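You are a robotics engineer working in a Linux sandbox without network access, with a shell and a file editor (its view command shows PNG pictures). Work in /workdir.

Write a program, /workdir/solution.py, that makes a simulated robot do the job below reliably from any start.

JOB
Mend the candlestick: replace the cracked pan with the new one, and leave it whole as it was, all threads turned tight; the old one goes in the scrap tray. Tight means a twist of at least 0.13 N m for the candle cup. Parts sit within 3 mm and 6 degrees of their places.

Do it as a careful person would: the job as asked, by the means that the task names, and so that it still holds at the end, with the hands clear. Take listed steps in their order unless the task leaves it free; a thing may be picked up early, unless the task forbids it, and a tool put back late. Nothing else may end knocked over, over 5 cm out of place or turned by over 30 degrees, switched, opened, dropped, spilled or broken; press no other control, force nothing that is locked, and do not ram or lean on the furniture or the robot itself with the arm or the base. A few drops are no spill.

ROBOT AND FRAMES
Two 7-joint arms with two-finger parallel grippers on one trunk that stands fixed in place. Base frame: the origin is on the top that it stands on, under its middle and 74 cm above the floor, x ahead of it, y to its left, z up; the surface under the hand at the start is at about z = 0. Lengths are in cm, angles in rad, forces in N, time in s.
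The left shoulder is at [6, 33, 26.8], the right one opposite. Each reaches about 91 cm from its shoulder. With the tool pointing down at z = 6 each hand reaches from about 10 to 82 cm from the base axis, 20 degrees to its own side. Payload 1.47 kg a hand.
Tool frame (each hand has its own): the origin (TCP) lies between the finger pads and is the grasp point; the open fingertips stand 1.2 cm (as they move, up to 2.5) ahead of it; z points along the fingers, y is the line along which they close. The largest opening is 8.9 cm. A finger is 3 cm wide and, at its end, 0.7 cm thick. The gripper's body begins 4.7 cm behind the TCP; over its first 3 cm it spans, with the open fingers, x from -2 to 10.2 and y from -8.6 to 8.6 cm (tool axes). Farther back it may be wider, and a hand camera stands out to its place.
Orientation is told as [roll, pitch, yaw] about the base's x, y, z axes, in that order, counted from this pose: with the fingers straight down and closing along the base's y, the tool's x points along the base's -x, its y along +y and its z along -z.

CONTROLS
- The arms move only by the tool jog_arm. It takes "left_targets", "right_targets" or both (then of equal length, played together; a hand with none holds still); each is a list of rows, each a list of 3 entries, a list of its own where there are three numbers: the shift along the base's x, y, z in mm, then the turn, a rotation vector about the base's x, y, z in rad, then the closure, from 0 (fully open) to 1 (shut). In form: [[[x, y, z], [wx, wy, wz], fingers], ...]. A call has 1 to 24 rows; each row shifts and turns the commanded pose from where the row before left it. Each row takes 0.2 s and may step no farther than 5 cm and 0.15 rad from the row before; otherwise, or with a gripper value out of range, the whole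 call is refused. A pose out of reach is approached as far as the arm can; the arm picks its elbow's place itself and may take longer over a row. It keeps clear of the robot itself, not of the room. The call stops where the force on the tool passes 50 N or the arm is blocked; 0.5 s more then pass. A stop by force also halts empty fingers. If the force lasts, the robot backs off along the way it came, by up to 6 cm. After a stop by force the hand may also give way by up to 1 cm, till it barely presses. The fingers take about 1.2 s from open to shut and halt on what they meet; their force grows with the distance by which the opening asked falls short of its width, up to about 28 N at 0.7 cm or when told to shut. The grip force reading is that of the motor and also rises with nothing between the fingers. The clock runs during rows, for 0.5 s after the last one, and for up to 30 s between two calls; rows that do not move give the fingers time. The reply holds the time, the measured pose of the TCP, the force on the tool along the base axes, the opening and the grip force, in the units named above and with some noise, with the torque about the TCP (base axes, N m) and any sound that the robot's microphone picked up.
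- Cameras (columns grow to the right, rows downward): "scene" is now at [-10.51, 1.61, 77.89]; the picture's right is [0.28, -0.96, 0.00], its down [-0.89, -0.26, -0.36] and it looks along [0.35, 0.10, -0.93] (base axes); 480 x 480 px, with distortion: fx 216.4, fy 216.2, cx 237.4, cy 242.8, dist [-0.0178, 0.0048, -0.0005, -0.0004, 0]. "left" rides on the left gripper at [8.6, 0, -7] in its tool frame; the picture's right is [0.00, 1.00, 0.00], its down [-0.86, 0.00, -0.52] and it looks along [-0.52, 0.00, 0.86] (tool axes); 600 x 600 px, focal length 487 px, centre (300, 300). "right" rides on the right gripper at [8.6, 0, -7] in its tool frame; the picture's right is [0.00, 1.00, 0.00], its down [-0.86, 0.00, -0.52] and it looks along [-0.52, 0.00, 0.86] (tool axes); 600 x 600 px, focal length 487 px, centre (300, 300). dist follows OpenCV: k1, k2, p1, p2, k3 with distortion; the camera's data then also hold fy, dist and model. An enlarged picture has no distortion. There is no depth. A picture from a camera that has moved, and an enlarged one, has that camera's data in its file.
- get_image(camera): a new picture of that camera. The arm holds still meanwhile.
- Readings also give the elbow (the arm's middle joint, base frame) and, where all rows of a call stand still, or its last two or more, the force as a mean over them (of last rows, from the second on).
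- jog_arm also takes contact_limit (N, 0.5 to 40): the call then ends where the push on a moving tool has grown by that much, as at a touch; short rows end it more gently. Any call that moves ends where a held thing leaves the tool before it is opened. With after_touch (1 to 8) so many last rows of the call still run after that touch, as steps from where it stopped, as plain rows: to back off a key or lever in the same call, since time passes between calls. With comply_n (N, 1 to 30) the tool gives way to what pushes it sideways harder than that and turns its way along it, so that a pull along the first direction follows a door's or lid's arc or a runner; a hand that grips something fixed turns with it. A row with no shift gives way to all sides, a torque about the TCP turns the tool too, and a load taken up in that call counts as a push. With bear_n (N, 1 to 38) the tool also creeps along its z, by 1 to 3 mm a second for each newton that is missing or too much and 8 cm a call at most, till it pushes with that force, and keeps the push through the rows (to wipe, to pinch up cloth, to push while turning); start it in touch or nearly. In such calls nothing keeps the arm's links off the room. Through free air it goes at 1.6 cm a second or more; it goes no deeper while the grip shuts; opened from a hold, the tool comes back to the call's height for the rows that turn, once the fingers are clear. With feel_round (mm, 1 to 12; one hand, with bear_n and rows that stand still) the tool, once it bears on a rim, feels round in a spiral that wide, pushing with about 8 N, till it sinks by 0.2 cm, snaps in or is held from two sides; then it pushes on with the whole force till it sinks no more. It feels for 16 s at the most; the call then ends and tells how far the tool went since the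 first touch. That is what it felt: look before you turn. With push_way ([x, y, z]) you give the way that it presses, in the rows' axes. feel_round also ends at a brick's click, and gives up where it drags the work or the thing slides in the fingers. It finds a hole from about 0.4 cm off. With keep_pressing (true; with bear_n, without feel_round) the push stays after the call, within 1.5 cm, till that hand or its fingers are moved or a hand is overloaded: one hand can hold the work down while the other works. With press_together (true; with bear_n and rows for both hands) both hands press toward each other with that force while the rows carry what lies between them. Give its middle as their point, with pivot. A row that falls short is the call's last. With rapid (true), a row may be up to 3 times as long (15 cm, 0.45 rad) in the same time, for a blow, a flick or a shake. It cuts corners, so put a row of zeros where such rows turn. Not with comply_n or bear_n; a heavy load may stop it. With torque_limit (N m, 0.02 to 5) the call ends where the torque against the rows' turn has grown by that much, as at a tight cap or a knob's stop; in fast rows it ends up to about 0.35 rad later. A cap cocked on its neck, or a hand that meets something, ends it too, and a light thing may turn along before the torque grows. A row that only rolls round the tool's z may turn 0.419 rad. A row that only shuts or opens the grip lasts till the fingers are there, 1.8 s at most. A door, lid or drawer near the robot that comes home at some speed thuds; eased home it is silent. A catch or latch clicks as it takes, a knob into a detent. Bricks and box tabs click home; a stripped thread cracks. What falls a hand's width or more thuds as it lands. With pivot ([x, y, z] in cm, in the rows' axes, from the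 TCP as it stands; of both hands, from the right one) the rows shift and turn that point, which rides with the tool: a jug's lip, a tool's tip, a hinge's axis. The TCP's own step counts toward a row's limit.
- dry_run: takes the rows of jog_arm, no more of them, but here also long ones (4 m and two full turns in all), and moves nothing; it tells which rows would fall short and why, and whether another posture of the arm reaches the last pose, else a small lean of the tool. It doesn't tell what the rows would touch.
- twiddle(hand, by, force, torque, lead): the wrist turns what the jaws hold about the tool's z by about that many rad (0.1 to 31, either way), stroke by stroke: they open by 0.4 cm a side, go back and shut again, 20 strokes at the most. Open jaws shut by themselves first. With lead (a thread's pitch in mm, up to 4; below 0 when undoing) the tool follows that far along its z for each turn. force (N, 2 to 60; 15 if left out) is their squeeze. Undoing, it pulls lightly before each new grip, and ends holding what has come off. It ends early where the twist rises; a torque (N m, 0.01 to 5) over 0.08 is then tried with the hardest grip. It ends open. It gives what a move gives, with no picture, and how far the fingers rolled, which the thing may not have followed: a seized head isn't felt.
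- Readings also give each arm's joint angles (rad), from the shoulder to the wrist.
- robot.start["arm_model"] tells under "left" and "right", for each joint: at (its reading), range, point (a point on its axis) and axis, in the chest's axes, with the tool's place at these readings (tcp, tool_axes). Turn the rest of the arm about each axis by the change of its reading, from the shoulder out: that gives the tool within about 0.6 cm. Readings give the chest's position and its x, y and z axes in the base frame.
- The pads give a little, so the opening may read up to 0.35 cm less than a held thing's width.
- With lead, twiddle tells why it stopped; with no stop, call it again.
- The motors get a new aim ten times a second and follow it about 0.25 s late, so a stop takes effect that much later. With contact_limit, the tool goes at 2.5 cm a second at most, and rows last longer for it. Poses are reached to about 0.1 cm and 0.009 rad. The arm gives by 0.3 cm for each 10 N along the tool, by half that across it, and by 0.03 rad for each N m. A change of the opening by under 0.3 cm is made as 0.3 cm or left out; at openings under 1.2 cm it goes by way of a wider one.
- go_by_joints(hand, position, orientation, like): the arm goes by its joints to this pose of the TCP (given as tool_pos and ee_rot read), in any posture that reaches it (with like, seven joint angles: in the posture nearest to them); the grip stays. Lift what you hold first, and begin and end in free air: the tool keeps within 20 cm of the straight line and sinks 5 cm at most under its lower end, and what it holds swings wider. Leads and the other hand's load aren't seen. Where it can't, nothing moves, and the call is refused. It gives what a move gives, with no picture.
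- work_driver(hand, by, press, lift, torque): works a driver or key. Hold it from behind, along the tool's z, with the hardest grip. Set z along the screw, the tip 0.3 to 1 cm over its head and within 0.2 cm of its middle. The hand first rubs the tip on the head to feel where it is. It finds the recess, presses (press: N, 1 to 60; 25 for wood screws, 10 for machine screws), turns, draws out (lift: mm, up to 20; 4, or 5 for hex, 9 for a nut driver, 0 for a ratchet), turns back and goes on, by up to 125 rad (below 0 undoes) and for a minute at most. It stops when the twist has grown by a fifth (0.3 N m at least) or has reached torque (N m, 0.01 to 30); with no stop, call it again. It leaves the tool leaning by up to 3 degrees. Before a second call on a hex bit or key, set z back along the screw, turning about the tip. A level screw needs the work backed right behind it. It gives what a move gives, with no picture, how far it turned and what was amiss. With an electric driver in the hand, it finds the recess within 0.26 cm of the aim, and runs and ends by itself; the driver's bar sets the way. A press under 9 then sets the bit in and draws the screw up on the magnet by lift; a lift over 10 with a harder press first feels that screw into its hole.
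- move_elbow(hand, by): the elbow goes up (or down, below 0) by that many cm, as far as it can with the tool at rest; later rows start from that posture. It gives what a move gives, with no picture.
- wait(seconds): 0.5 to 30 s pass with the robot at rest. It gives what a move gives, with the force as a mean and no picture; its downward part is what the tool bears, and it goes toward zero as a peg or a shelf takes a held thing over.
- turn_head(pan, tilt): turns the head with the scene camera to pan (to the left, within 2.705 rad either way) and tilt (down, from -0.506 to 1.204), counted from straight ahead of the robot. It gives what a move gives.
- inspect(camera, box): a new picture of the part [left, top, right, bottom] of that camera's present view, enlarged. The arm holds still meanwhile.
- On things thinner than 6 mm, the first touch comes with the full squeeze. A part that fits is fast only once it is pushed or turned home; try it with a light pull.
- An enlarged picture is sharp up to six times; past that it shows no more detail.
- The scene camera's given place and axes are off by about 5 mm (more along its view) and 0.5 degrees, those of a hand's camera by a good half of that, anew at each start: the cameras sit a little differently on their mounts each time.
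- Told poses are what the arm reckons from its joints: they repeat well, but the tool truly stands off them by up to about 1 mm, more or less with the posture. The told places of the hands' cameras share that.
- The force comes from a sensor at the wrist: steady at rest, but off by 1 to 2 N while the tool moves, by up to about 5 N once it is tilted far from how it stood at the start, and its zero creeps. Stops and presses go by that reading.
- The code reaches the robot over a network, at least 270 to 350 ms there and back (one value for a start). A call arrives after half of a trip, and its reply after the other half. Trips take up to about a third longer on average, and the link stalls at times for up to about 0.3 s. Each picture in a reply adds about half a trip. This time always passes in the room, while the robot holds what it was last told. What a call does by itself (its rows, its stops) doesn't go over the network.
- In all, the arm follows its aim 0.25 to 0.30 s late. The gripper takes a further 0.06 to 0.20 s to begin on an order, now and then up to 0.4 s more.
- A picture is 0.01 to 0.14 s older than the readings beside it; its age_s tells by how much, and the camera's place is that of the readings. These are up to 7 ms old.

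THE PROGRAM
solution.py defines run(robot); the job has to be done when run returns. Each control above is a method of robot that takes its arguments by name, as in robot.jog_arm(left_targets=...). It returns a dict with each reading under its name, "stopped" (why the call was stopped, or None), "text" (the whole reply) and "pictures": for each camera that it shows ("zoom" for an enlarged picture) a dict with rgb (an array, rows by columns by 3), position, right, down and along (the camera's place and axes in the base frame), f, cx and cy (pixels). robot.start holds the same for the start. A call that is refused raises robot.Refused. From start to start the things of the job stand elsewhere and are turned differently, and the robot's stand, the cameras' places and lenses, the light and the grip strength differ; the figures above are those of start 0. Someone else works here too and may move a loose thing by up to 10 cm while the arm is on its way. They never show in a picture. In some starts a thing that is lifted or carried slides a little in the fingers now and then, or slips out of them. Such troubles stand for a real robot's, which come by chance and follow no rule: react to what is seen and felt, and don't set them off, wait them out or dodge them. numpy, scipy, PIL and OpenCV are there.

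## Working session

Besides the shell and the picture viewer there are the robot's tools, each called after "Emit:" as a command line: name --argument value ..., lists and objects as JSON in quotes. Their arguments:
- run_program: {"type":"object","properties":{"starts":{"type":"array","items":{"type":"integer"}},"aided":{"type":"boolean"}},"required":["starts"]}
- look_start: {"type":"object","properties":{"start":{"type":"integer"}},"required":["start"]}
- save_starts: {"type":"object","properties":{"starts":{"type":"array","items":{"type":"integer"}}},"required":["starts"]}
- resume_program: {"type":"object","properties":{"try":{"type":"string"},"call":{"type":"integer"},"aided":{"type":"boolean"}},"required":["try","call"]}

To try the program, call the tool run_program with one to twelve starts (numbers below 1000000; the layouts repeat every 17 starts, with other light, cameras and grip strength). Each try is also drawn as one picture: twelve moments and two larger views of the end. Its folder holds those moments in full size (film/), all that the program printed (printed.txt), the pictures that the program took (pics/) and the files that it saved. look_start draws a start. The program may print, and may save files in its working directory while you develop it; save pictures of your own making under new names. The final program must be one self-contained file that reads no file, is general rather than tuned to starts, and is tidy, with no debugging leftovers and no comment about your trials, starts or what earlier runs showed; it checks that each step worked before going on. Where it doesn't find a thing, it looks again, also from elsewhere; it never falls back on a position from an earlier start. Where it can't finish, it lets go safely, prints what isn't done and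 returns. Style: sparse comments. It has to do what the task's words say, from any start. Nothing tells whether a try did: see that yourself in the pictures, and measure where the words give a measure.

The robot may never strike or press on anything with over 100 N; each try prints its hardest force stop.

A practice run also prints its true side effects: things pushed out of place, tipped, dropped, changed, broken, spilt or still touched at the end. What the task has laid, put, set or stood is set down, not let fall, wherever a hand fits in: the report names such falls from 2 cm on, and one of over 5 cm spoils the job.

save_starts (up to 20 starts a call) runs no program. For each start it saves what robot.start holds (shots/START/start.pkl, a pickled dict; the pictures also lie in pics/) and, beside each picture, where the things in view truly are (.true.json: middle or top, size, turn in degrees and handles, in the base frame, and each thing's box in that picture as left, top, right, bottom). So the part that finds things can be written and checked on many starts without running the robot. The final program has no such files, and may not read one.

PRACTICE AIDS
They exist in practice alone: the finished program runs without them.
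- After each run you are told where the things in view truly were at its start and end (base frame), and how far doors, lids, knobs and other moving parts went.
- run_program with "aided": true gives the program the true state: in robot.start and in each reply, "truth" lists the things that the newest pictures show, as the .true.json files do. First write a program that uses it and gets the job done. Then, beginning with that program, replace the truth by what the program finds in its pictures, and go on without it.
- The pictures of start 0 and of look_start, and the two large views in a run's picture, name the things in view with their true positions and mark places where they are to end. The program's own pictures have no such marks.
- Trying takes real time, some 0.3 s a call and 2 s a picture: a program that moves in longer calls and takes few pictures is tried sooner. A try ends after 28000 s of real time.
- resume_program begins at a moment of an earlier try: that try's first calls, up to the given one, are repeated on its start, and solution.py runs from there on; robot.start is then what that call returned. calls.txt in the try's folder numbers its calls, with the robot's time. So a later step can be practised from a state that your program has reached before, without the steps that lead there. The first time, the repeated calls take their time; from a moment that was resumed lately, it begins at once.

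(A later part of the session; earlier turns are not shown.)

Emit:
run_program --starts '[225,226,227,228,229]'

```text
start 225: the program ran to its end; ended at 1039 s after 570 calls; force stops 0; side effects: none; picture: runs/066_start225/film.png
truly, at the start (base frame, cm): candlestick stem middle [37.6, 1.2, 7.6], turned -128.0 degrees; new pan middle [21.3, 11.2, 1.6], turned 78.0 degrees; red candle middle [37.6, 1.2, 21.0], turned -128.0 degrees; candle cup middle [37.6, 1.2, 15.3], turned -128.0 degrees; cracked pan middle [37.6, 1.2, 13.4], turned -128.0 degrees; scrap tray top [27.9, -16.1, 1.3], turned -89.0 degrees; scrap tray middle [27.9, -16.1, 2.2], turned -89.0 degrees; candlestick leaflet middle [57.9, -2.3, 13.3], turned -90.0 degrees; candlestick project board middle [31.7, 2.0, 1.5], turned -89.0 degrees
truly, at the end (base frame, cm): candlestick stem middle [37.6, 1.2, 7.6], turned -127.0 degrees; new pan middle [37.7, 1.2, 13.4], turned -5.0 degrees; red candle middle [37.3, 22.1, 6.8], turned -101.0 degrees; candle cup middle [47.1, -12.7, 1.4], turned 53.0 degrees; cracked pan middle [27.8, -16.1, 2.0], turned -113.0 degrees; scrap tray top [27.9, -16.1, 1.3], turned -89.0 degrees; candlestick leaflet middle [59.7, -2.3, 13.3], turned -87.0 degrees; scrap tray middle [27.9, -16.1, 2.2], turned -89.0 degrees; candlestick project board middle [31.7, 2.0, 1.5], turned -89.0 degrees
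The hand met something on its way.
The hand met something on its way.
The hand met something on its way.
The hand met something on its way.
The hand met something on its way.
The hand met something on its way.
The hand met something on its way.
The hand met something on its way.
The hand met something on its way.
The hand met something on its way.
The hand met something on its way.
The hand met something on its way.
Not done: screw cup on, put candle in.

start 226: the program ran to its end; ended at 716 s after 419 calls; force stops 0; side effects: none; picture: runs/066_start226/film.png
truly, at the start (base frame, cm): candlestick stem middle [35.2, 8.9, 7.6], turned -104.0 degrees; new pan middle [23.3, 9.2, 1.6], turned 153.0 degrees; red candle middle [35.2, 8.9, 21.0], turned -104.0 degrees; candle cup middle [35.2, 8.9, 15.3], turned -104.0 degrees; cracked pan middle [35.2, 8.9, 13.4], turned -104.0 degrees; scrap tray top [27.8, -11.3, 1.3], turned -91.0 degrees; candlestick leaflet middle [58.4, 0.5, 13.3], turned -89.0 degrees; scrap tray middle [27.8, -11.3, 2.2], turned -91.0 degrees; mirror leaflet middle [62.9, 3.0, 81.3], turned -90.0 degrees; candlestick project board middle [32.2, 6.6, 1.5], turned -91.0 degrees
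truly, at the end (base frame, cm): candlestick stem middle [35.2, 8.9, 7.6], turned -105.0 degrees; new pan middle [35.2, 8.8, 13.4], turned 165.0 degrees; red candle middle [35.3, 8.9, 21.0], turned -106.0 degrees; candle cup middle [35.2, 8.9, 15.3], turned -6.0 degrees; cracked pan middle [27.6, -11.3, 2.0], turned -73.0 degrees; scrap tray top [27.8, -11.3, 1.3], turned -91.0 degrees; candlestick leaflet middle [58.4, 0.5, 13.3], turned -89.0 degrees; candlestick project board middle [32.2, 6.6, 1.5], turned -91.0 degrees; scrap tray middle [27.8, -11.3, 2.2], turned -91.0 degrees; mirror leaflet middle [62.9, 3.0, 81.3], turned -90.0 degrees
The candlestick is mended.

start 227: the program ran to its end; ended at 756 s after 447 calls; force stops 0; side effects: none; picture: runs/066_start227/film.png
truly, at the start (base frame, cm): candlestick stem middle [30.6, 6.6, 7.6], turned -105.0 degrees; new pan middle [24.1, 28.5, 1.6], turned 147.0 degrees; red candle middle [30.6, 6.6, 21.0], turned -105.0 degrees; candle cup middle [30.6, 6.6, 15.3], turned -105.0 degrees; cracked pan middle [30.6, 6.6, 13.4], turned -105.0 degrees; scrap tray top [23.5, -7.2, 1.3], turned -100.0 degrees; scrap tray middle [23.5, -7.2, 2.2], turned -100.0 degrees; candlestick project board middle [30.5, 9.9, 1.5], turned -100.0 degrees; candlestick leaflet middle [61.9, 1.6, 13.3], turned -90.0 degrees
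truly, at the end (base frame, cm): candlestick stem middle [30.5, 6.5, 7.6], turned -109.0 degrees; new pan middle [30.5, 6.6, 13.4], turned -125.0 degrees; red candle middle [30.5, 6.5, 21.0], turned -105.0 degrees; candle cup middle [30.5, 6.5, 15.3], turned 164.0 degrees; cracked pan middle [23.4, -7.1, 2.0], turned -135.0 degrees; scrap tray top [23.5, -7.2, 1.3], turned -100.0 degrees; candlestick project board middle [30.5, 9.9, 1.5], turned -100.0 degrees; scrap tray middle [23.5, -7.2, 2.2], turned -100.0 degrees; candlestick leaflet middle [61.9, 1.6, 13.3], turned -90.0 degrees
The candlestick is mended.

start 228: the program ran to its end; ended at 677 s after 411 calls; force stops 0; side effects: none; picture: runs/066_start228/film.png
truly, at the start (base frame, cm): candlestick stem middle [29.1, 3.5, 7.6], turned -94.0 degrees; new pan middle [15.8, 5.7, 1.6], turned 80.0 degrees; red candle middle [29.1, 3.5, 21.0], turned -94.0 degrees; candle cup middle [29.1, 3.5, 15.3], turned -94.0 degrees; cracked pan middle [29.1, 3.5, 13.4], turned -94.0 degrees; scrap tray top [22.0, -11.0, 1.3], turned -94.0 degrees; candlestick leaflet middle [55.9, 3.5, 13.3], turned -87.0 degrees
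truly, at the end (base frame, cm): candlestick stem middle [29.1, 3.4, 7.6], turned -94.0 degrees; new pan middle [29.1, 3.4, 13.4], turned 86.0 degrees; red candle middle [29.0, 3.4, 21.0], turned -94.0 degrees; candle cup middle [29.1, 3.4, 15.3], turned -31.0 degrees; cracked pan middle [21.5, -10.8, 2.0], turned -79.0 degrees; scrap tray top [22.0, -11.0, 1.3], turned -94.0 degrees; candlestick project board middle [27.4, 6.7, 1.5], turned -94.0 degrees; candlestick leaflet middle [55.9, 3.5, 13.3], turned -87.0 degrees; scrap tray middle [22.0, -11.0, 2.2], turned -94.0 degrees
The candlestick is mended.

start 229: the program ran to its end; ended at 689 s after 421 calls; force stops 0; side effects: none; picture: runs/066_start229/film.png
truly, at the start (base frame, cm): candlestick stem middle [25.1, -8.6, 7.6], turned -94.0 degrees; new pan middle [25.9, 18.9, 1.6], turned -17.0 degrees; red candle middle [25.1, -8.6, 21.0], turned -94.0 degrees; candle cup middle [25.1, -8.6, 15.3], turned -94.0 degrees; cracked pan middle [25.1, -8.6, 13.4], turned -94.0 degrees; scrap tray top [21.7, -22.0, 1.3], turned -93.0 degrees; candlestick leaflet middle [56.7, -1.8, 13.3], turned -89.0 degrees; mirror leaflet middle [57.9, -2.0, 81.3], turned -90.0 degrees; scrap tray middle [21.7, -22.0, 2.2], turned -93.0 degrees; candlestick project board middle [26.7, -4.2, 1.5], turned -93.0 degrees
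truly, at the end (base frame, cm): candlestick stem middle [25.1, -8.7, 7.6], turned -95.0 degrees; new pan middle [25.1, -8.8, 13.4], turned -93.0 degrees; red candle middle [25.2, -8.7, 21.0], turned -94.0 degrees; candle cup middle [25.1, -8.7, 15.3], turned -172.0 degrees; cracked pan middle [21.7, -22.0, 2.0], turned 0.0 degrees; scrap tray top [21.7, -22.0, 1.3], turned -93.0 degrees; candlestick project board middle [26.7, -4.3, 1.5], turned -93.0 degrees; scrap tray middle [21.7, -22.0, 2.2], turned -93.0 degrees
The candlestick is mended.
```

View /workdir/runs/066_start225/film.png

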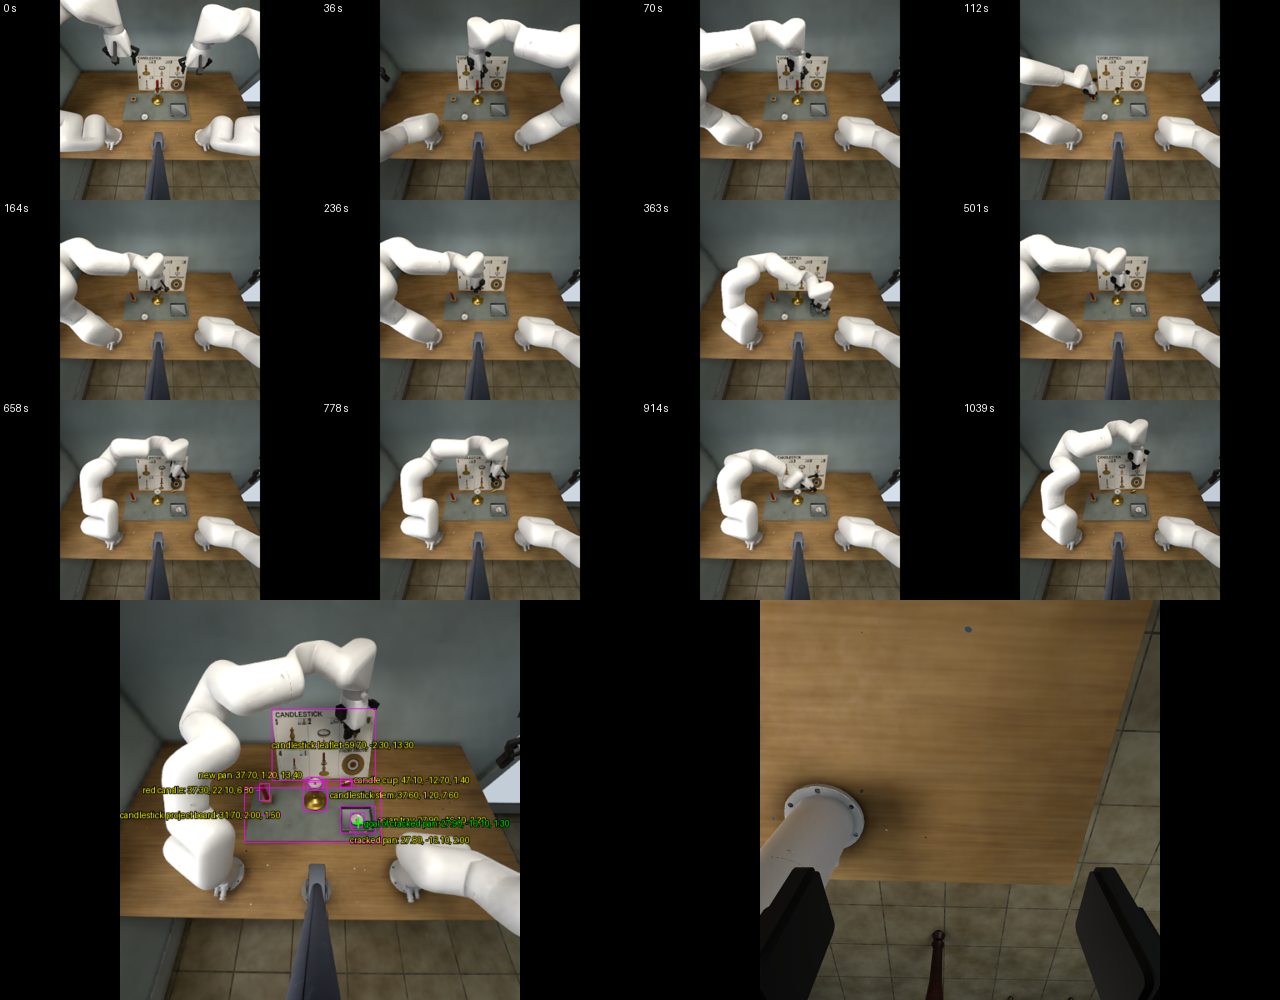

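```bash
cd /workdir && ls dev runs/066_start225 && cat runs/066_start225/printed.txt | head -50 && cut -c1-220 runs/066_start225/calls.txt | head -30
```

```text
dev:
aided1.py
base.py
build.py
final_candidate.py
fk.py
geo.py
geomfit.py
geomfit2.py
hook.py
logs.py
mont.py
show.sh
sol_017.py
src
src_021
src_bak1
src_bak2
t_candle.py
t_candle2.py
t_candle3.py
t_candle4.py
t_candle5.py
t_foot.py
t_foot2.py
t_hand.py
t_held.py
t_inpan.py
t_leaf.py
t_plan.py
t_scene.py
tl.py
v1.py
x_drop.py
x_flip.py
x_foot.py
x_hand.py
x_resume.py
x_slip.py
x_tip.py

runs/066_start225:
calls.txt
film
film.png
pics
printed.txt
solution.py
The hand met something on its way.
The hand met something on its way.
The hand met something on its way.
The hand met something on its way.
The hand met something on its way.
The hand met something on its way.
The hand met something on its way.
The hand met something on its way.
The hand met something on its way.
The hand met something on its way.
The hand met something on its way.
The hand met something on its way.
Not done: screw cup on, put candle in.
1 1.2 s move_elbow
2 3.8 s jog_arm
3 5.1 s move_elbow
4 8.0 s jog_arm
5 9.2 s move_elbow
6 10.9 s jog_arm
7 12.2 s move_elbow
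8 14.8 s jog_arm
9 16.1 s move_elbow
10 19.0 s jog_arm
11 20.3 s move_elbow
12 21.9 s jog_arm
13 22.3 s inspect
14 26.0 s jog_arm
15 29.0 s jog_arm
16 30.3 s jog_arm
17 30.6 s get_image
18 33.4 s jog_arm
19 33.8 s get_image
20 35.8 s jog_arm
21 36.2 s get_image
22 39.1 s jog_arm
23 41.7 s jog_arm
24 43.2 s move_elbow
25 44.7 s jog_arm
26 46.0 s move_elbow
27 48.7 s jog_arm
28 51.2 s jog_arm
29 51.5 s get_image
30 53.7 s jog_arm
```

```bash
cd /workdir && sed -n 1,480p solution.py
```

```text
"""Mend the candlestick: swap the cracked pan for the new one and screw it together again."""
from contextlib import suppress
from itertools import product

import cv2
import numpy as np
from scipy.spatial.distance import cdist
from scipy.spatial.transform import Rotation

X, Y, Z = np.eye(3)

# Colour contrasts, as weights on log RGB.
LIGHT = np.array([1, 1, 1]) / 3
BRASS = np.array([0, 1.0, -1])
BLUE = np.array([-0.7, -0.3, 1])
RED = np.array([1.0, -1.7, 0.7])
WOOD = np.array([1.0, -0.5, -0.5])

# Round parts as (radius, height) in cm from their undersides.
FOOT = [(0, 0.18), (5.16, 0.18), (5.16, 0.515), (0, 1.3)]
COLUMN = [(1.5, 1.3), (1.5, 11.8)]
STUD = [(0.378, 12.2), (0.378, 13.19), (0.307, 13.35), (0, 13.35)]
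PAN = [(0, 0), (1.2, 0), (2.89, 0.55), (2.89, 1.365), (0, 1.365)]
CUP = [(0, 0), (0.92, 0), (0.92, 1.4), (1.45, 1.82), (1.45, 3.95), (1.525, 4.07), (1.525, 4.4), (0, 4.4)]
CANDLE = [(0, 0), (0.9, 0), (0.976, 0.3), (0.976, 9.9), (0.86, 11), (0.27, 11.7), (0, 11.7)]
PAN_SEAT, CUP_SEAT, THREAD_START, STUD_TOP, CANDLE_SEAT = 11.8, 12.2, 12.7, 13.35, 14.2
BOARD_TOP, TRAY_FLOOR, TRAY_RIM, BLOCK_TOP = 0.9, 0.4, 2.6, 2.0
BLOCK_ON_BOARD, PEG_ON_BOARD = (-20, 6, 0), (-10, -6, 0)


def unit(v):
    return v / np.maximum(np.linalg.norm(v, axis=-1, keepdims=True), 1e-9)


def turn(vector):
    return Rotation.from_rotvec(vector).as_matrix()


def turn_vector(matrix):
    return Rotation.from_matrix(matrix).as_rotvec()


def swing(a, b):
    """The shortest turn that takes direction a to b, as a rotation vector."""
    axis = np.cross(a, b)
    return unit(axis) * np.arctan2(np.linalg.norm(axis), a @ b)


def heading(angle):
    return np.stack([np.cos(angle), np.sin(angle), 0 * angle], -1)


def bearing(v):
    return np.arctan2(v[1], v[0])


def wrap(angle):
    return (angle + np.pi) % (2 * np.pi) - np.pi


def apart(a, b):
    return np.linalg.norm((np.asarray(a) - b)[..., :2], axis=-1)


def at_height(p, z):
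    return np.array([p[0], p[1], z])


def circle(n):
    return heading(np.arange(n) * 2 * np.pi / n)


def lattice(a, half_a, b, half_b, step):
    u, v = (np.arange(-round(h / step), round(h / step) + 1) * step for h in (half_a, half_b))
    return u[:, None, None] * a + v[None, :, None] * b


class Pose:
    def __init__(self, p, R=np.eye(3)):
        self.p, self.R = np.array(p, float), R

    def __call__(self, points):
        return self.p + np.asarray(points, float) @ self.R.T

    def __matmul__(self, other):
        return Pose(self(other.p), self.R @ other.R)

    def __add__(self, shift):
        return Pose(self.p + shift, self.R)

    def inverse(self):
        return Pose(-self.R.T @ self.p, self.R.T)

    def turned(self, vector, about):
        R = turn(vector)
        return Pose(about + R @ (self.p - about), R @ self.R)

    def raised(self, height):
        return self + height * self.axis

    def resembles(self, other):
        return apart(self.p, other.p) < 2 and np.linalg.norm(self.R - other.R) < 0.4

    @property
    def axis(self):
        return self.R[:, 2]

    @property
    def lean(self):
        return np.arccos(np.clip(self.R[2, 2], -1, 1))


CAMERA_ON_TOOL = Pose([8.625, 0, -7.005], turn(-0.5436 * Y) @ turn(np.pi / 2 * Z))


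class View:
    """A picture with its camera. mount corrects the told camera pose and may be refined later."""

    def __init__(self, picture, mount):
        axes = np.array([picture[k] for k in ('right', 'down', 'along')], float).T
        self.told, self.mount = Pose(picture['position'], turn(turn_vector(axes))), mount
        self.f, self.centre = picture['f'], np.array([picture['cx'], picture['cy']]) - 0.5
        self.log = np.log(cv2.GaussianBlur(picture['rgb'].astype(np.float32), (0, 0), 0.9) + 6)

    @property
    def camera(self):
        return self.told @ Pose(self.mount[:3], turn(self.mount[3:]))

    @property
    def tool(self):
        return self.told @ CAMERA_ON_TOOL.inverse()

    def project(self, points):
        q = self.camera.inverse()(points)
        return self.centre + self.f * q[..., :2] / np.maximum(q[..., 2:], 0.5)

    def colours(self, points):
        return cv2.remap(self.log, self.project(points).astype(np.float32), None, cv2.INTER_LINEAR,
                         borderValue=(np.nan,) * 3)

    def seen_at(self, point, height):
        """Where the line of sight through a point passes a height."""
        eye = self.camera.p
        return eye + (point - eye) * (height - eye[2]) / (point[2] - eye[2])

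    def pixel(self, points):
        return np.linalg.norm(points - self.camera.p, axis=-1) / self.f


# Shapes: functions of the eye's place that give rows of (point, tangent, outward, inner colour).

def arc(radius, height, colour, eye, first=0, last=180, n=72):
    angles = (np.arange(n) + 0.5) * 360 / n - 180
    angles = angles[(abs(angles) >= first) & (abs(angles) <= last)]
    return [(radius * o + height * Z, np.cross(Z, o), o, colour) for o in heading(np.radians(angles) + bearing(eye))]


def hidden(points, eye, profile, margin=0.1, start=0.3):
    radii, heights = np.array(profile, float).T
    q = points[:, None] + unit(eye - points)[:, None] * np.arange(start, 28, 0.15)[:, None]
    radius = np.interp(q[..., 2], heights + np.arange(len(heights)) * 1e-6, radii, -9, -9)
    return (np.hypot(q[..., 0], q[..., 1]) < radius + margin).any(1)


def outline(profile, colour, eye, step):
    """The silhouette of a round part."""
    corners = np.array(profile, float)
    sides = np.diff(corners, axis=0)
    normals = unit(sides[:, ::-1] * [1, -1])
    away, rows = np.hypot(*eye[:2]), []
    for i, ((r, z), (dr, dz), (nr, nz)) in enumerate(zip(corners, sides, normals)):
        if i and sides[i - 1] @ normals[i] > 0:
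            angles = np.linspace(-np.pi, np.pi, int(2 * np.pi * r / step), endpoint=False)
            facing = normals[i - 1:i + 1] @ [away * np.cos(angles) - r, eye[2] - z + 0 * angles] > 0
            mr, mz = normals[i - 1] + normals[i]
            rows += [(r * o + z * Z, np.cross(Z, o), mr * o + mz * Z, colour)
                     for o in heading(angles[facing[0] != facing[1]] + bearing(eye))]
        reach = nr * r - nz * (eye[2] - z)
        if abs(reach) < nr * away:
            n = int(np.hypot(dr, dz) / step / 1.5)
            for o in heading(np.arccos(reach / (nr * away)) * np.array([1, -1]) + bearing(eye)):
                along = dr * o + dz * Z
                rows += [(r * o + z * Z + along * (k + 0.5) / n, along, nr * o + nz * Z, colour) for k in range(n)]
    inner = hidden(np.array([row[0] + 0.08 * unit(row[2]) for row in rows]), eye, profile, 0, -6)
    return [row for row, skip in zip(rows, inner) if not skip]


def uncovered(rows, eye, covers):
    points = np.array([row[0] for row in rows])
    skip = np.zeros(len(rows), bool)
    for profile, height in covers:
        skip |= hidden(points - height * Z, eye - height * Z, profile)
    return [row for row, s in zip(rows, skip) if not s]


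def pan_shape(eye):
    if eye[2] < 0:
        return outline(PAN, LIGHT, eye, 0.2) + arc(0.42, 0, -LIGHT, eye, n=20)
    return arc(2.617, 1.365, -BLUE, eye) + arc(2.888, 1.365, BLUE, eye, 100) + arc(2.874, 1.07, BLUE, eye, 0, 70)


def cup_shape(eye):
    top = arc(1.172, 4.4, -LIGHT, eye, n=48) if eye[2] > 6 else []
    bottom = arc(0.38, 0, -LIGHT, eye, n=16) + arc(0.9, 0, LIGHT, eye, 0, 80, 32) if eye[2] < -8 else []
    return outline(CUP, BRASS, eye, 0.12) + top + bottom


def candle_shape(eye):
    return outline(CANDLE, RED, eye, 0.15)


def candle_top_shape(eye):
    return [row for row in candle_shape(eye) if row[0][2] > 4]


def candle_end_shape(eye):
    return [row for row in candle_shape(eye) if row[0][2] < 5.5]


def stud_shape(eye):
    return outline(STUD, BRASS, eye, 0.06)


def block_shape(eye):
    rim = arc(1.175, BLOCK_TOP, -LIGHT, eye, n=36)
    for o in circle(4):
        along = np.cross(Z, o)
        height = 0 if o @ eye > 2.2 else BLOCK_TOP
        rim += [(2.2 * o + s * along + height * Z, along, o, WOOD) for s in np.linspace(-1.8, 1.8, 9)]
    return rim


def foot_shape(eye):
    return uncovered(outline(FOOT, BRASS, eye, 0.3), eye, [(COLUMN, 0)])


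def candlestick_shape(eye):
    layers = [(foot_shape, FOOT, 0), (pan_shape, PAN, PAN_SEAT), (cup_shape, CUP, CUP_SEAT),
              (candle_shape, CANDLE, CANDLE_SEAT)]
    rows = []
    for i, (shape, _, height) in enumerate(layers):
        own = [(row[0] + height * Z, *row[1:]) for row in shape(eye - height * Z)]
        rows += uncovered(own, eye, [layer[1:] for layer in layers[i + 1:]])
    return rows


def edge_samples(view, shape, pose):
    eye = view.camera.p
    points, tangents, outward, colours = np.array(shape(pose.inverse()(eye))).transpose(1, 0, 2)
    points = pose(points)
    normals = unit(np.cross(tangents @ pose.R.T, points - eye))
    normals *= np.sign(np.sum(normals * (outward @ pose.R.T), 1, keepdims=True))
    return points, normals, colours


def find_edges(view, points, normals, colours, reach):
    """Offset in pixels and strength of the best edge across each sample."""
    s = np.arange(-reach - 3.5, reach + 3.6, 0.5)
    seen = view.colours(points[:, None] + (view.pixel(points)[:, None] * s)[..., None] * normals[:, None])
    contrast = np.einsum('msk,mk->ms', seen[:, :-12] - seen[:, 12:], colours)
    slope, s = np.linalg.norm(seen[:, 4:-8] - seen[:, 8:-4], axis=2) * np.clip(contrast / 0.25, 0, 1), s[6:-6]
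    slope[np.isnan(slope).any(1)] = 0
    i = np.argmax((slope * (1 - 0.3 * (s / reach) ** 2))[:, 1:-1], 1) + 1
    before, peak, after = (slope[np.arange(len(i)), i + k] for k in (-1, 0, 1))
    good = (peak >= before) & (peak >= after)
    return s[i] + good * 0.25 * (before - after) / np.minimum(before - 2 * peak + after, -1e-6), peak * good


def scan(views, shape, pose, half_a, half_b, a=X, b=Y):
    """The best shift of a shape over a patch spanned by directions a and b, and its score."""
    step = max(3 * views[0].pixel(pose.p), np.sqrt(half_a * half_b) / 12)
    shifts, score = lattice(a, half_a, b, half_b, step).reshape(-1, 1, 3), 0
    for view in views:
        points, normals, colours = edge_samples(view, shape, pose)
        inner, outer = (view.colours(points + shifts + side * step * normals) for side in (-0.8, 0.8))
        score += np.tanh(np.nan_to_num(np.sum((inner - outer) * colours, 2)) / 0.4).mean(1) / len(views)
    return pose + shifts[np.argmax(score), 0], score.max()


def fit(views, shape, pose, spread, frame=None, calibrate=False, reaches=(7, 4, 2.5, 2)):
    """Fit a pose to the edges in the views; gives it and the share of its edges that were found.

    spread: how far it may shift (cm) and turn (rad) in frame. With calibrate the camera mount is fitted too."""
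    frame, mount = frame or Pose(pose.p), views[0].mount
    prior = 1 / np.maximum([*spread, *np.repeat([0.3, 0.006], 3) * calibrate], 1e-5) ** 2
    total, start = np.r_[np.zeros(6), mount * calibrate], pose
    for reach in reaches:
        rows, offsets, weights = [], [], []
        for view in views:
            points, normals, colours = edge_samples(view, shape, pose)
            offset, strength = find_edges(view, points, normals, colours, reach)
            slopes = [sign * v @ f.R for sign, f in ((1, frame), (-1, view.camera))
                      for v in (normals, np.cross(points - f.p, normals))]
            rows.append(np.hstack(slopes) / view.pixel(points)[:, None])
            offsets.append(offset)
            weights.append(np.clip((strength - 0.06) / 0.15, 0, 1))
        rows, offsets, weights = map(np.concatenate, (rows, offsets, weights))
        step = np.zeros(12)
        for scale in np.maximum(reach / np.array([1.5, 2, 3, 3]), 0.8):
            w = 0.5 * weights / (1 + ((offsets - rows @ step) / scale) ** 2) ** 2
            weighted = rows.T * w
            step = np.linalg.solve(weighted @ rows + np.diag(prior), weighted @ offsets - prior * total)
        total += step
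        pose = start.turned(frame.R @ total[3:6], frame.p) + frame.R @ total[:3]
        if calibrate:
            mount[:] = total[6:]
    return pose, np.mean(weights * (abs(offsets - rows @ step) < 1.3))


# Flat patterns for wide searches: rows of (place a, place b, colour that is stronger at a than at b).

def round_pattern(inner, outer, colour, n=24):
    return [(inner * o, outer * o, colour) for o in circle(n)]


def box_pattern(half_x, half_y, inner, outer, colour, n):
    rows = []
    for o, half, other in ((X, half_x, half_y), (-X, half_x, half_y), (Y, half_y, half_x), (-Y, half_y, half_x)):
        for s in np.linspace(-0.8, 0.8, n) * other:
            rows.append((*((half + d) * o + s * np.cross(Z, o) for d in (inner, outer)), colour))
    return rows


FOOT_PATTERN = round_pattern(4.4, 6.0, BRASS / 0.8)
CUP_PATTERN = round_pattern(0.6, 3.6, BRASS / 0.8)
DOME_PATTERN = round_pattern(2.2, 3.5, LIGHT / 0.4) + round_pattern(1.3, 0, LIGHT / 0.4, 8)
BLOCK_PATTERN = round_pattern(1.7, 3.9, WOOD / 0.4, 16) + round_pattern(1.7, 0.3, LIGHT / 0.4, 8)
TRAY_PATTERN = (box_pattern(6.35, 5.35, -0.7, 0.9, -BRASS / 0.07, 8)
                + box_pattern(6.35, 5.35, 0, -0.6, LIGHT / 0.3, 6))
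BOARD_PATTERN = box_pattern(27, 13, -1.5, 1.5, -WOOD / 0.4, 10) + [
    (a + BLOCK_ON_BOARD, b + BLOCK_ON_BOARD, c) for a, b, c in round_pattern(1.7, 4.5, WOOD / 0.4, 8)]


class Plan:
    """A view redrawn from above at one height, over a patch of the table."""

    def __init__(self, view, centre, half_x, half_y, step, border):
        self.step, self.border = step, int(round(border / step))
        self.points = centre + lattice(X, half_x + border, Y, half_y + border, step)
        self.colours = view.colours(self.points)

    def shifted(self, layer, shift=(0, 0)):
        i, j = (self.border + int(round(s / self.step)) for s in shift[:2])
        return layer[i:i + len(layer) - 2 * self.border, j:j + layer.shape[1] - 2 * self.border]

    def best(self, score, allowed=None):
        places = self.shifted(self.points)
        if allowed:
            score = np.where(allowed(places), score, -1)
        i = np.unravel_index(np.argmax(score), score.shape)
        return places[i], score[i]

    def match(self, pattern, angle=0.0):
        R, layers, score = turn(angle * Z), {}, 0
        for a, b, colour in pattern:
            if tuple(colour) not in layers:
                layers[tuple(colour)] = self.colours @ colour.astype(np.float32)
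            layer = layers[tuple(colour)]
            score = score + np.nan_to_num(np.tanh(self.shifted(layer, R @ a) - self.shifted(layer, R @ b)))
        return score / len(pattern)


def best_of(results):
    return max(results, key=lambda result: result[1])


def best_turned(plans, pattern, degrees, allowed=None):
    results = []
    for angle in np.radians(degrees):
        place, score = plans[0].best(np.mean([plan.match(pattern, angle) for plan in plans], 0), allowed)
        results.append((Pose(at_height(place, BOARD_TOP), turn(angle * Z)), score))
    return best_of(results)


def find_board(view, centre, half_x, half_y):
    plan = Plan(view, at_height(centre, BOARD_TOP), half_x, half_y, 0.5, 33)
    return best_turned([plan], BOARD_PATTERN, range(0, 360, 2))


def find_foot(view, centre, half_x, half_y, allowed=None):
    plan = Plan(view, at_height(centre, BOARD_TOP + 0.3), half_x, half_y, 0.25, 6.5)
    place, score = plan.best(plan.match(FOOT_PATTERN), allowed)
    return Pose(at_height(place, BOARD_TOP)), score


def find_block(view, centre, half):
    plan = Plan(view, at_height(centre, BOARD_TOP + BLOCK_TOP), half, half, 0.1, 4.2)
    place, score = plan.best(plan.match(BLOCK_PATTERN))
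    return at_height(place, BOARD_TOP), score


def find_pan(view, centre, half_x, half_y, allowed=None):
    """Look for a thin blue ring, with room for a lean."""
    plan = Plan(view, at_height(centre, BOARD_TOP + 1.2), half_x, half_y, 0.1, 4)
    blue = np.nan_to_num(plan.colours @ BLUE, nan=9).astype(np.float32)
    blue = cv2.GaussianBlur(blue, (0, 0), 1)
    line = cv2.morphologyEx(blue, cv2.MORPH_TOPHAT, np.ones((9, 9), np.uint8)) * (blue < 2)
    line = np.tanh(np.maximum(line - 0.05, 0) / 0.15)
    near = cv2.dilate(line, cv2.getStructuringElement(cv2.MORPH_ELLIPSE, (9, 9)))
    score = np.mean([0.7 * plan.shifted(near, 2.75 * o) + 0.3 * plan.shifted(line, 2.75 * o)
                     - 0.5 * plan.shifted(line, 1.6 * o) for o in circle(32)], 0)
    place, score = plan.best(score, allowed)
    return Pose(at_height(place, BOARD_TOP)), score


def find_dome(view, centre, half_x, half_y, allowed=None):
    plan = Plan(view, at_height(centre, BOARD_TOP + 1), half_x, half_y, 0.15, 4)
    return plan.best(plan.match(DOME_PATTERN), allowed)


def find_cup(view, centre, half_x, half_y, allowed=None):
    plan = Plan(view, at_height(centre, BOARD_TOP + 2), half_x, half_y, 0.25, 4)
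    return plan.best(plan.match(CUP_PATTERN), allowed)


def find_red(view, centre, half_x, half_y, allowed=None):
    """The points of the largest red patch."""
    plan = Plan(view, at_height(centre, BOARD_TOP + 1), half_x, half_y, 0.2, 0)
    red = (np.nan_to_num(plan.colours @ RED) > 0.45) & (allowed(plan.points) if allowed else True)
    count, labels = cv2.connectedComponents(red.astype(np.uint8))
    return max((plan.points[labels == i] for i in range(1, count)), key=len, default=[])


def find_tray(views, centre, half_x, half_y, allowed=None):
    plans = [Plan(view, at_height(centre, BOARD_TOP + TRAY_RIM), half_x, half_y, 0.2, 9.5) for view in views]
    return best_turned(plans, TRAY_PATTERN, range(0, 180, 4), allowed)


UPRIGHT = [1, 1, 0, 0, 0, 0]
SLANTED, LYING = 0.25, 0.7


def pitch_of(hold):
    """How far the top of a held part is turned from the wrist toward the camera."""
    return np.arctan2(hold.axis[0], -hold.axis[2])


def next_tilt(pitch):
    """The least tilt at which a hand can put down a part held at this pitch: upright, on its side or as it is."""
    if -0.85 < pitch < 1.15:
        return 0
    tilt = np.clip(np.copysign(np.pi / 2, pitch), pitch - 1, pitch + 0.55)
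    return tilt if abs(tilt) < 1.9 else pitch


class Thing:
    """guesses() searches a patch of a view, measure() finds the pose near a guess, refine() checks a known one."""

    pose, height, enough, lost = None, 0, 0.3, False

    def refine(self, views, pose):
        return pose, 1

    def middle(self, pose):
        return pose((0, 0, self.height / 2))

    def obstacles(self):
        """Upright cylinders round the thing: rows of (x, y, top, radius)."""
        return []


class Spot(Thing):
    name = 'board'

    def __init__(self, place):
        self.pose = Pose(at_height(place, BOARD_TOP))


class Stem(Thing):
    name = 'candlestick'

    def __init__(self, parts):
        self.parts = parts

    def guesses(self, view, *patch):
        pose, score = find_foot(view, *patch)
        return [pose] if score > 0.4 else []

    def measure(self, views, guess):
        return self.refine(views, Pose(np.median([find_foot(view, guess.p, 3, 3)[0].p for view in views], 0)))
```

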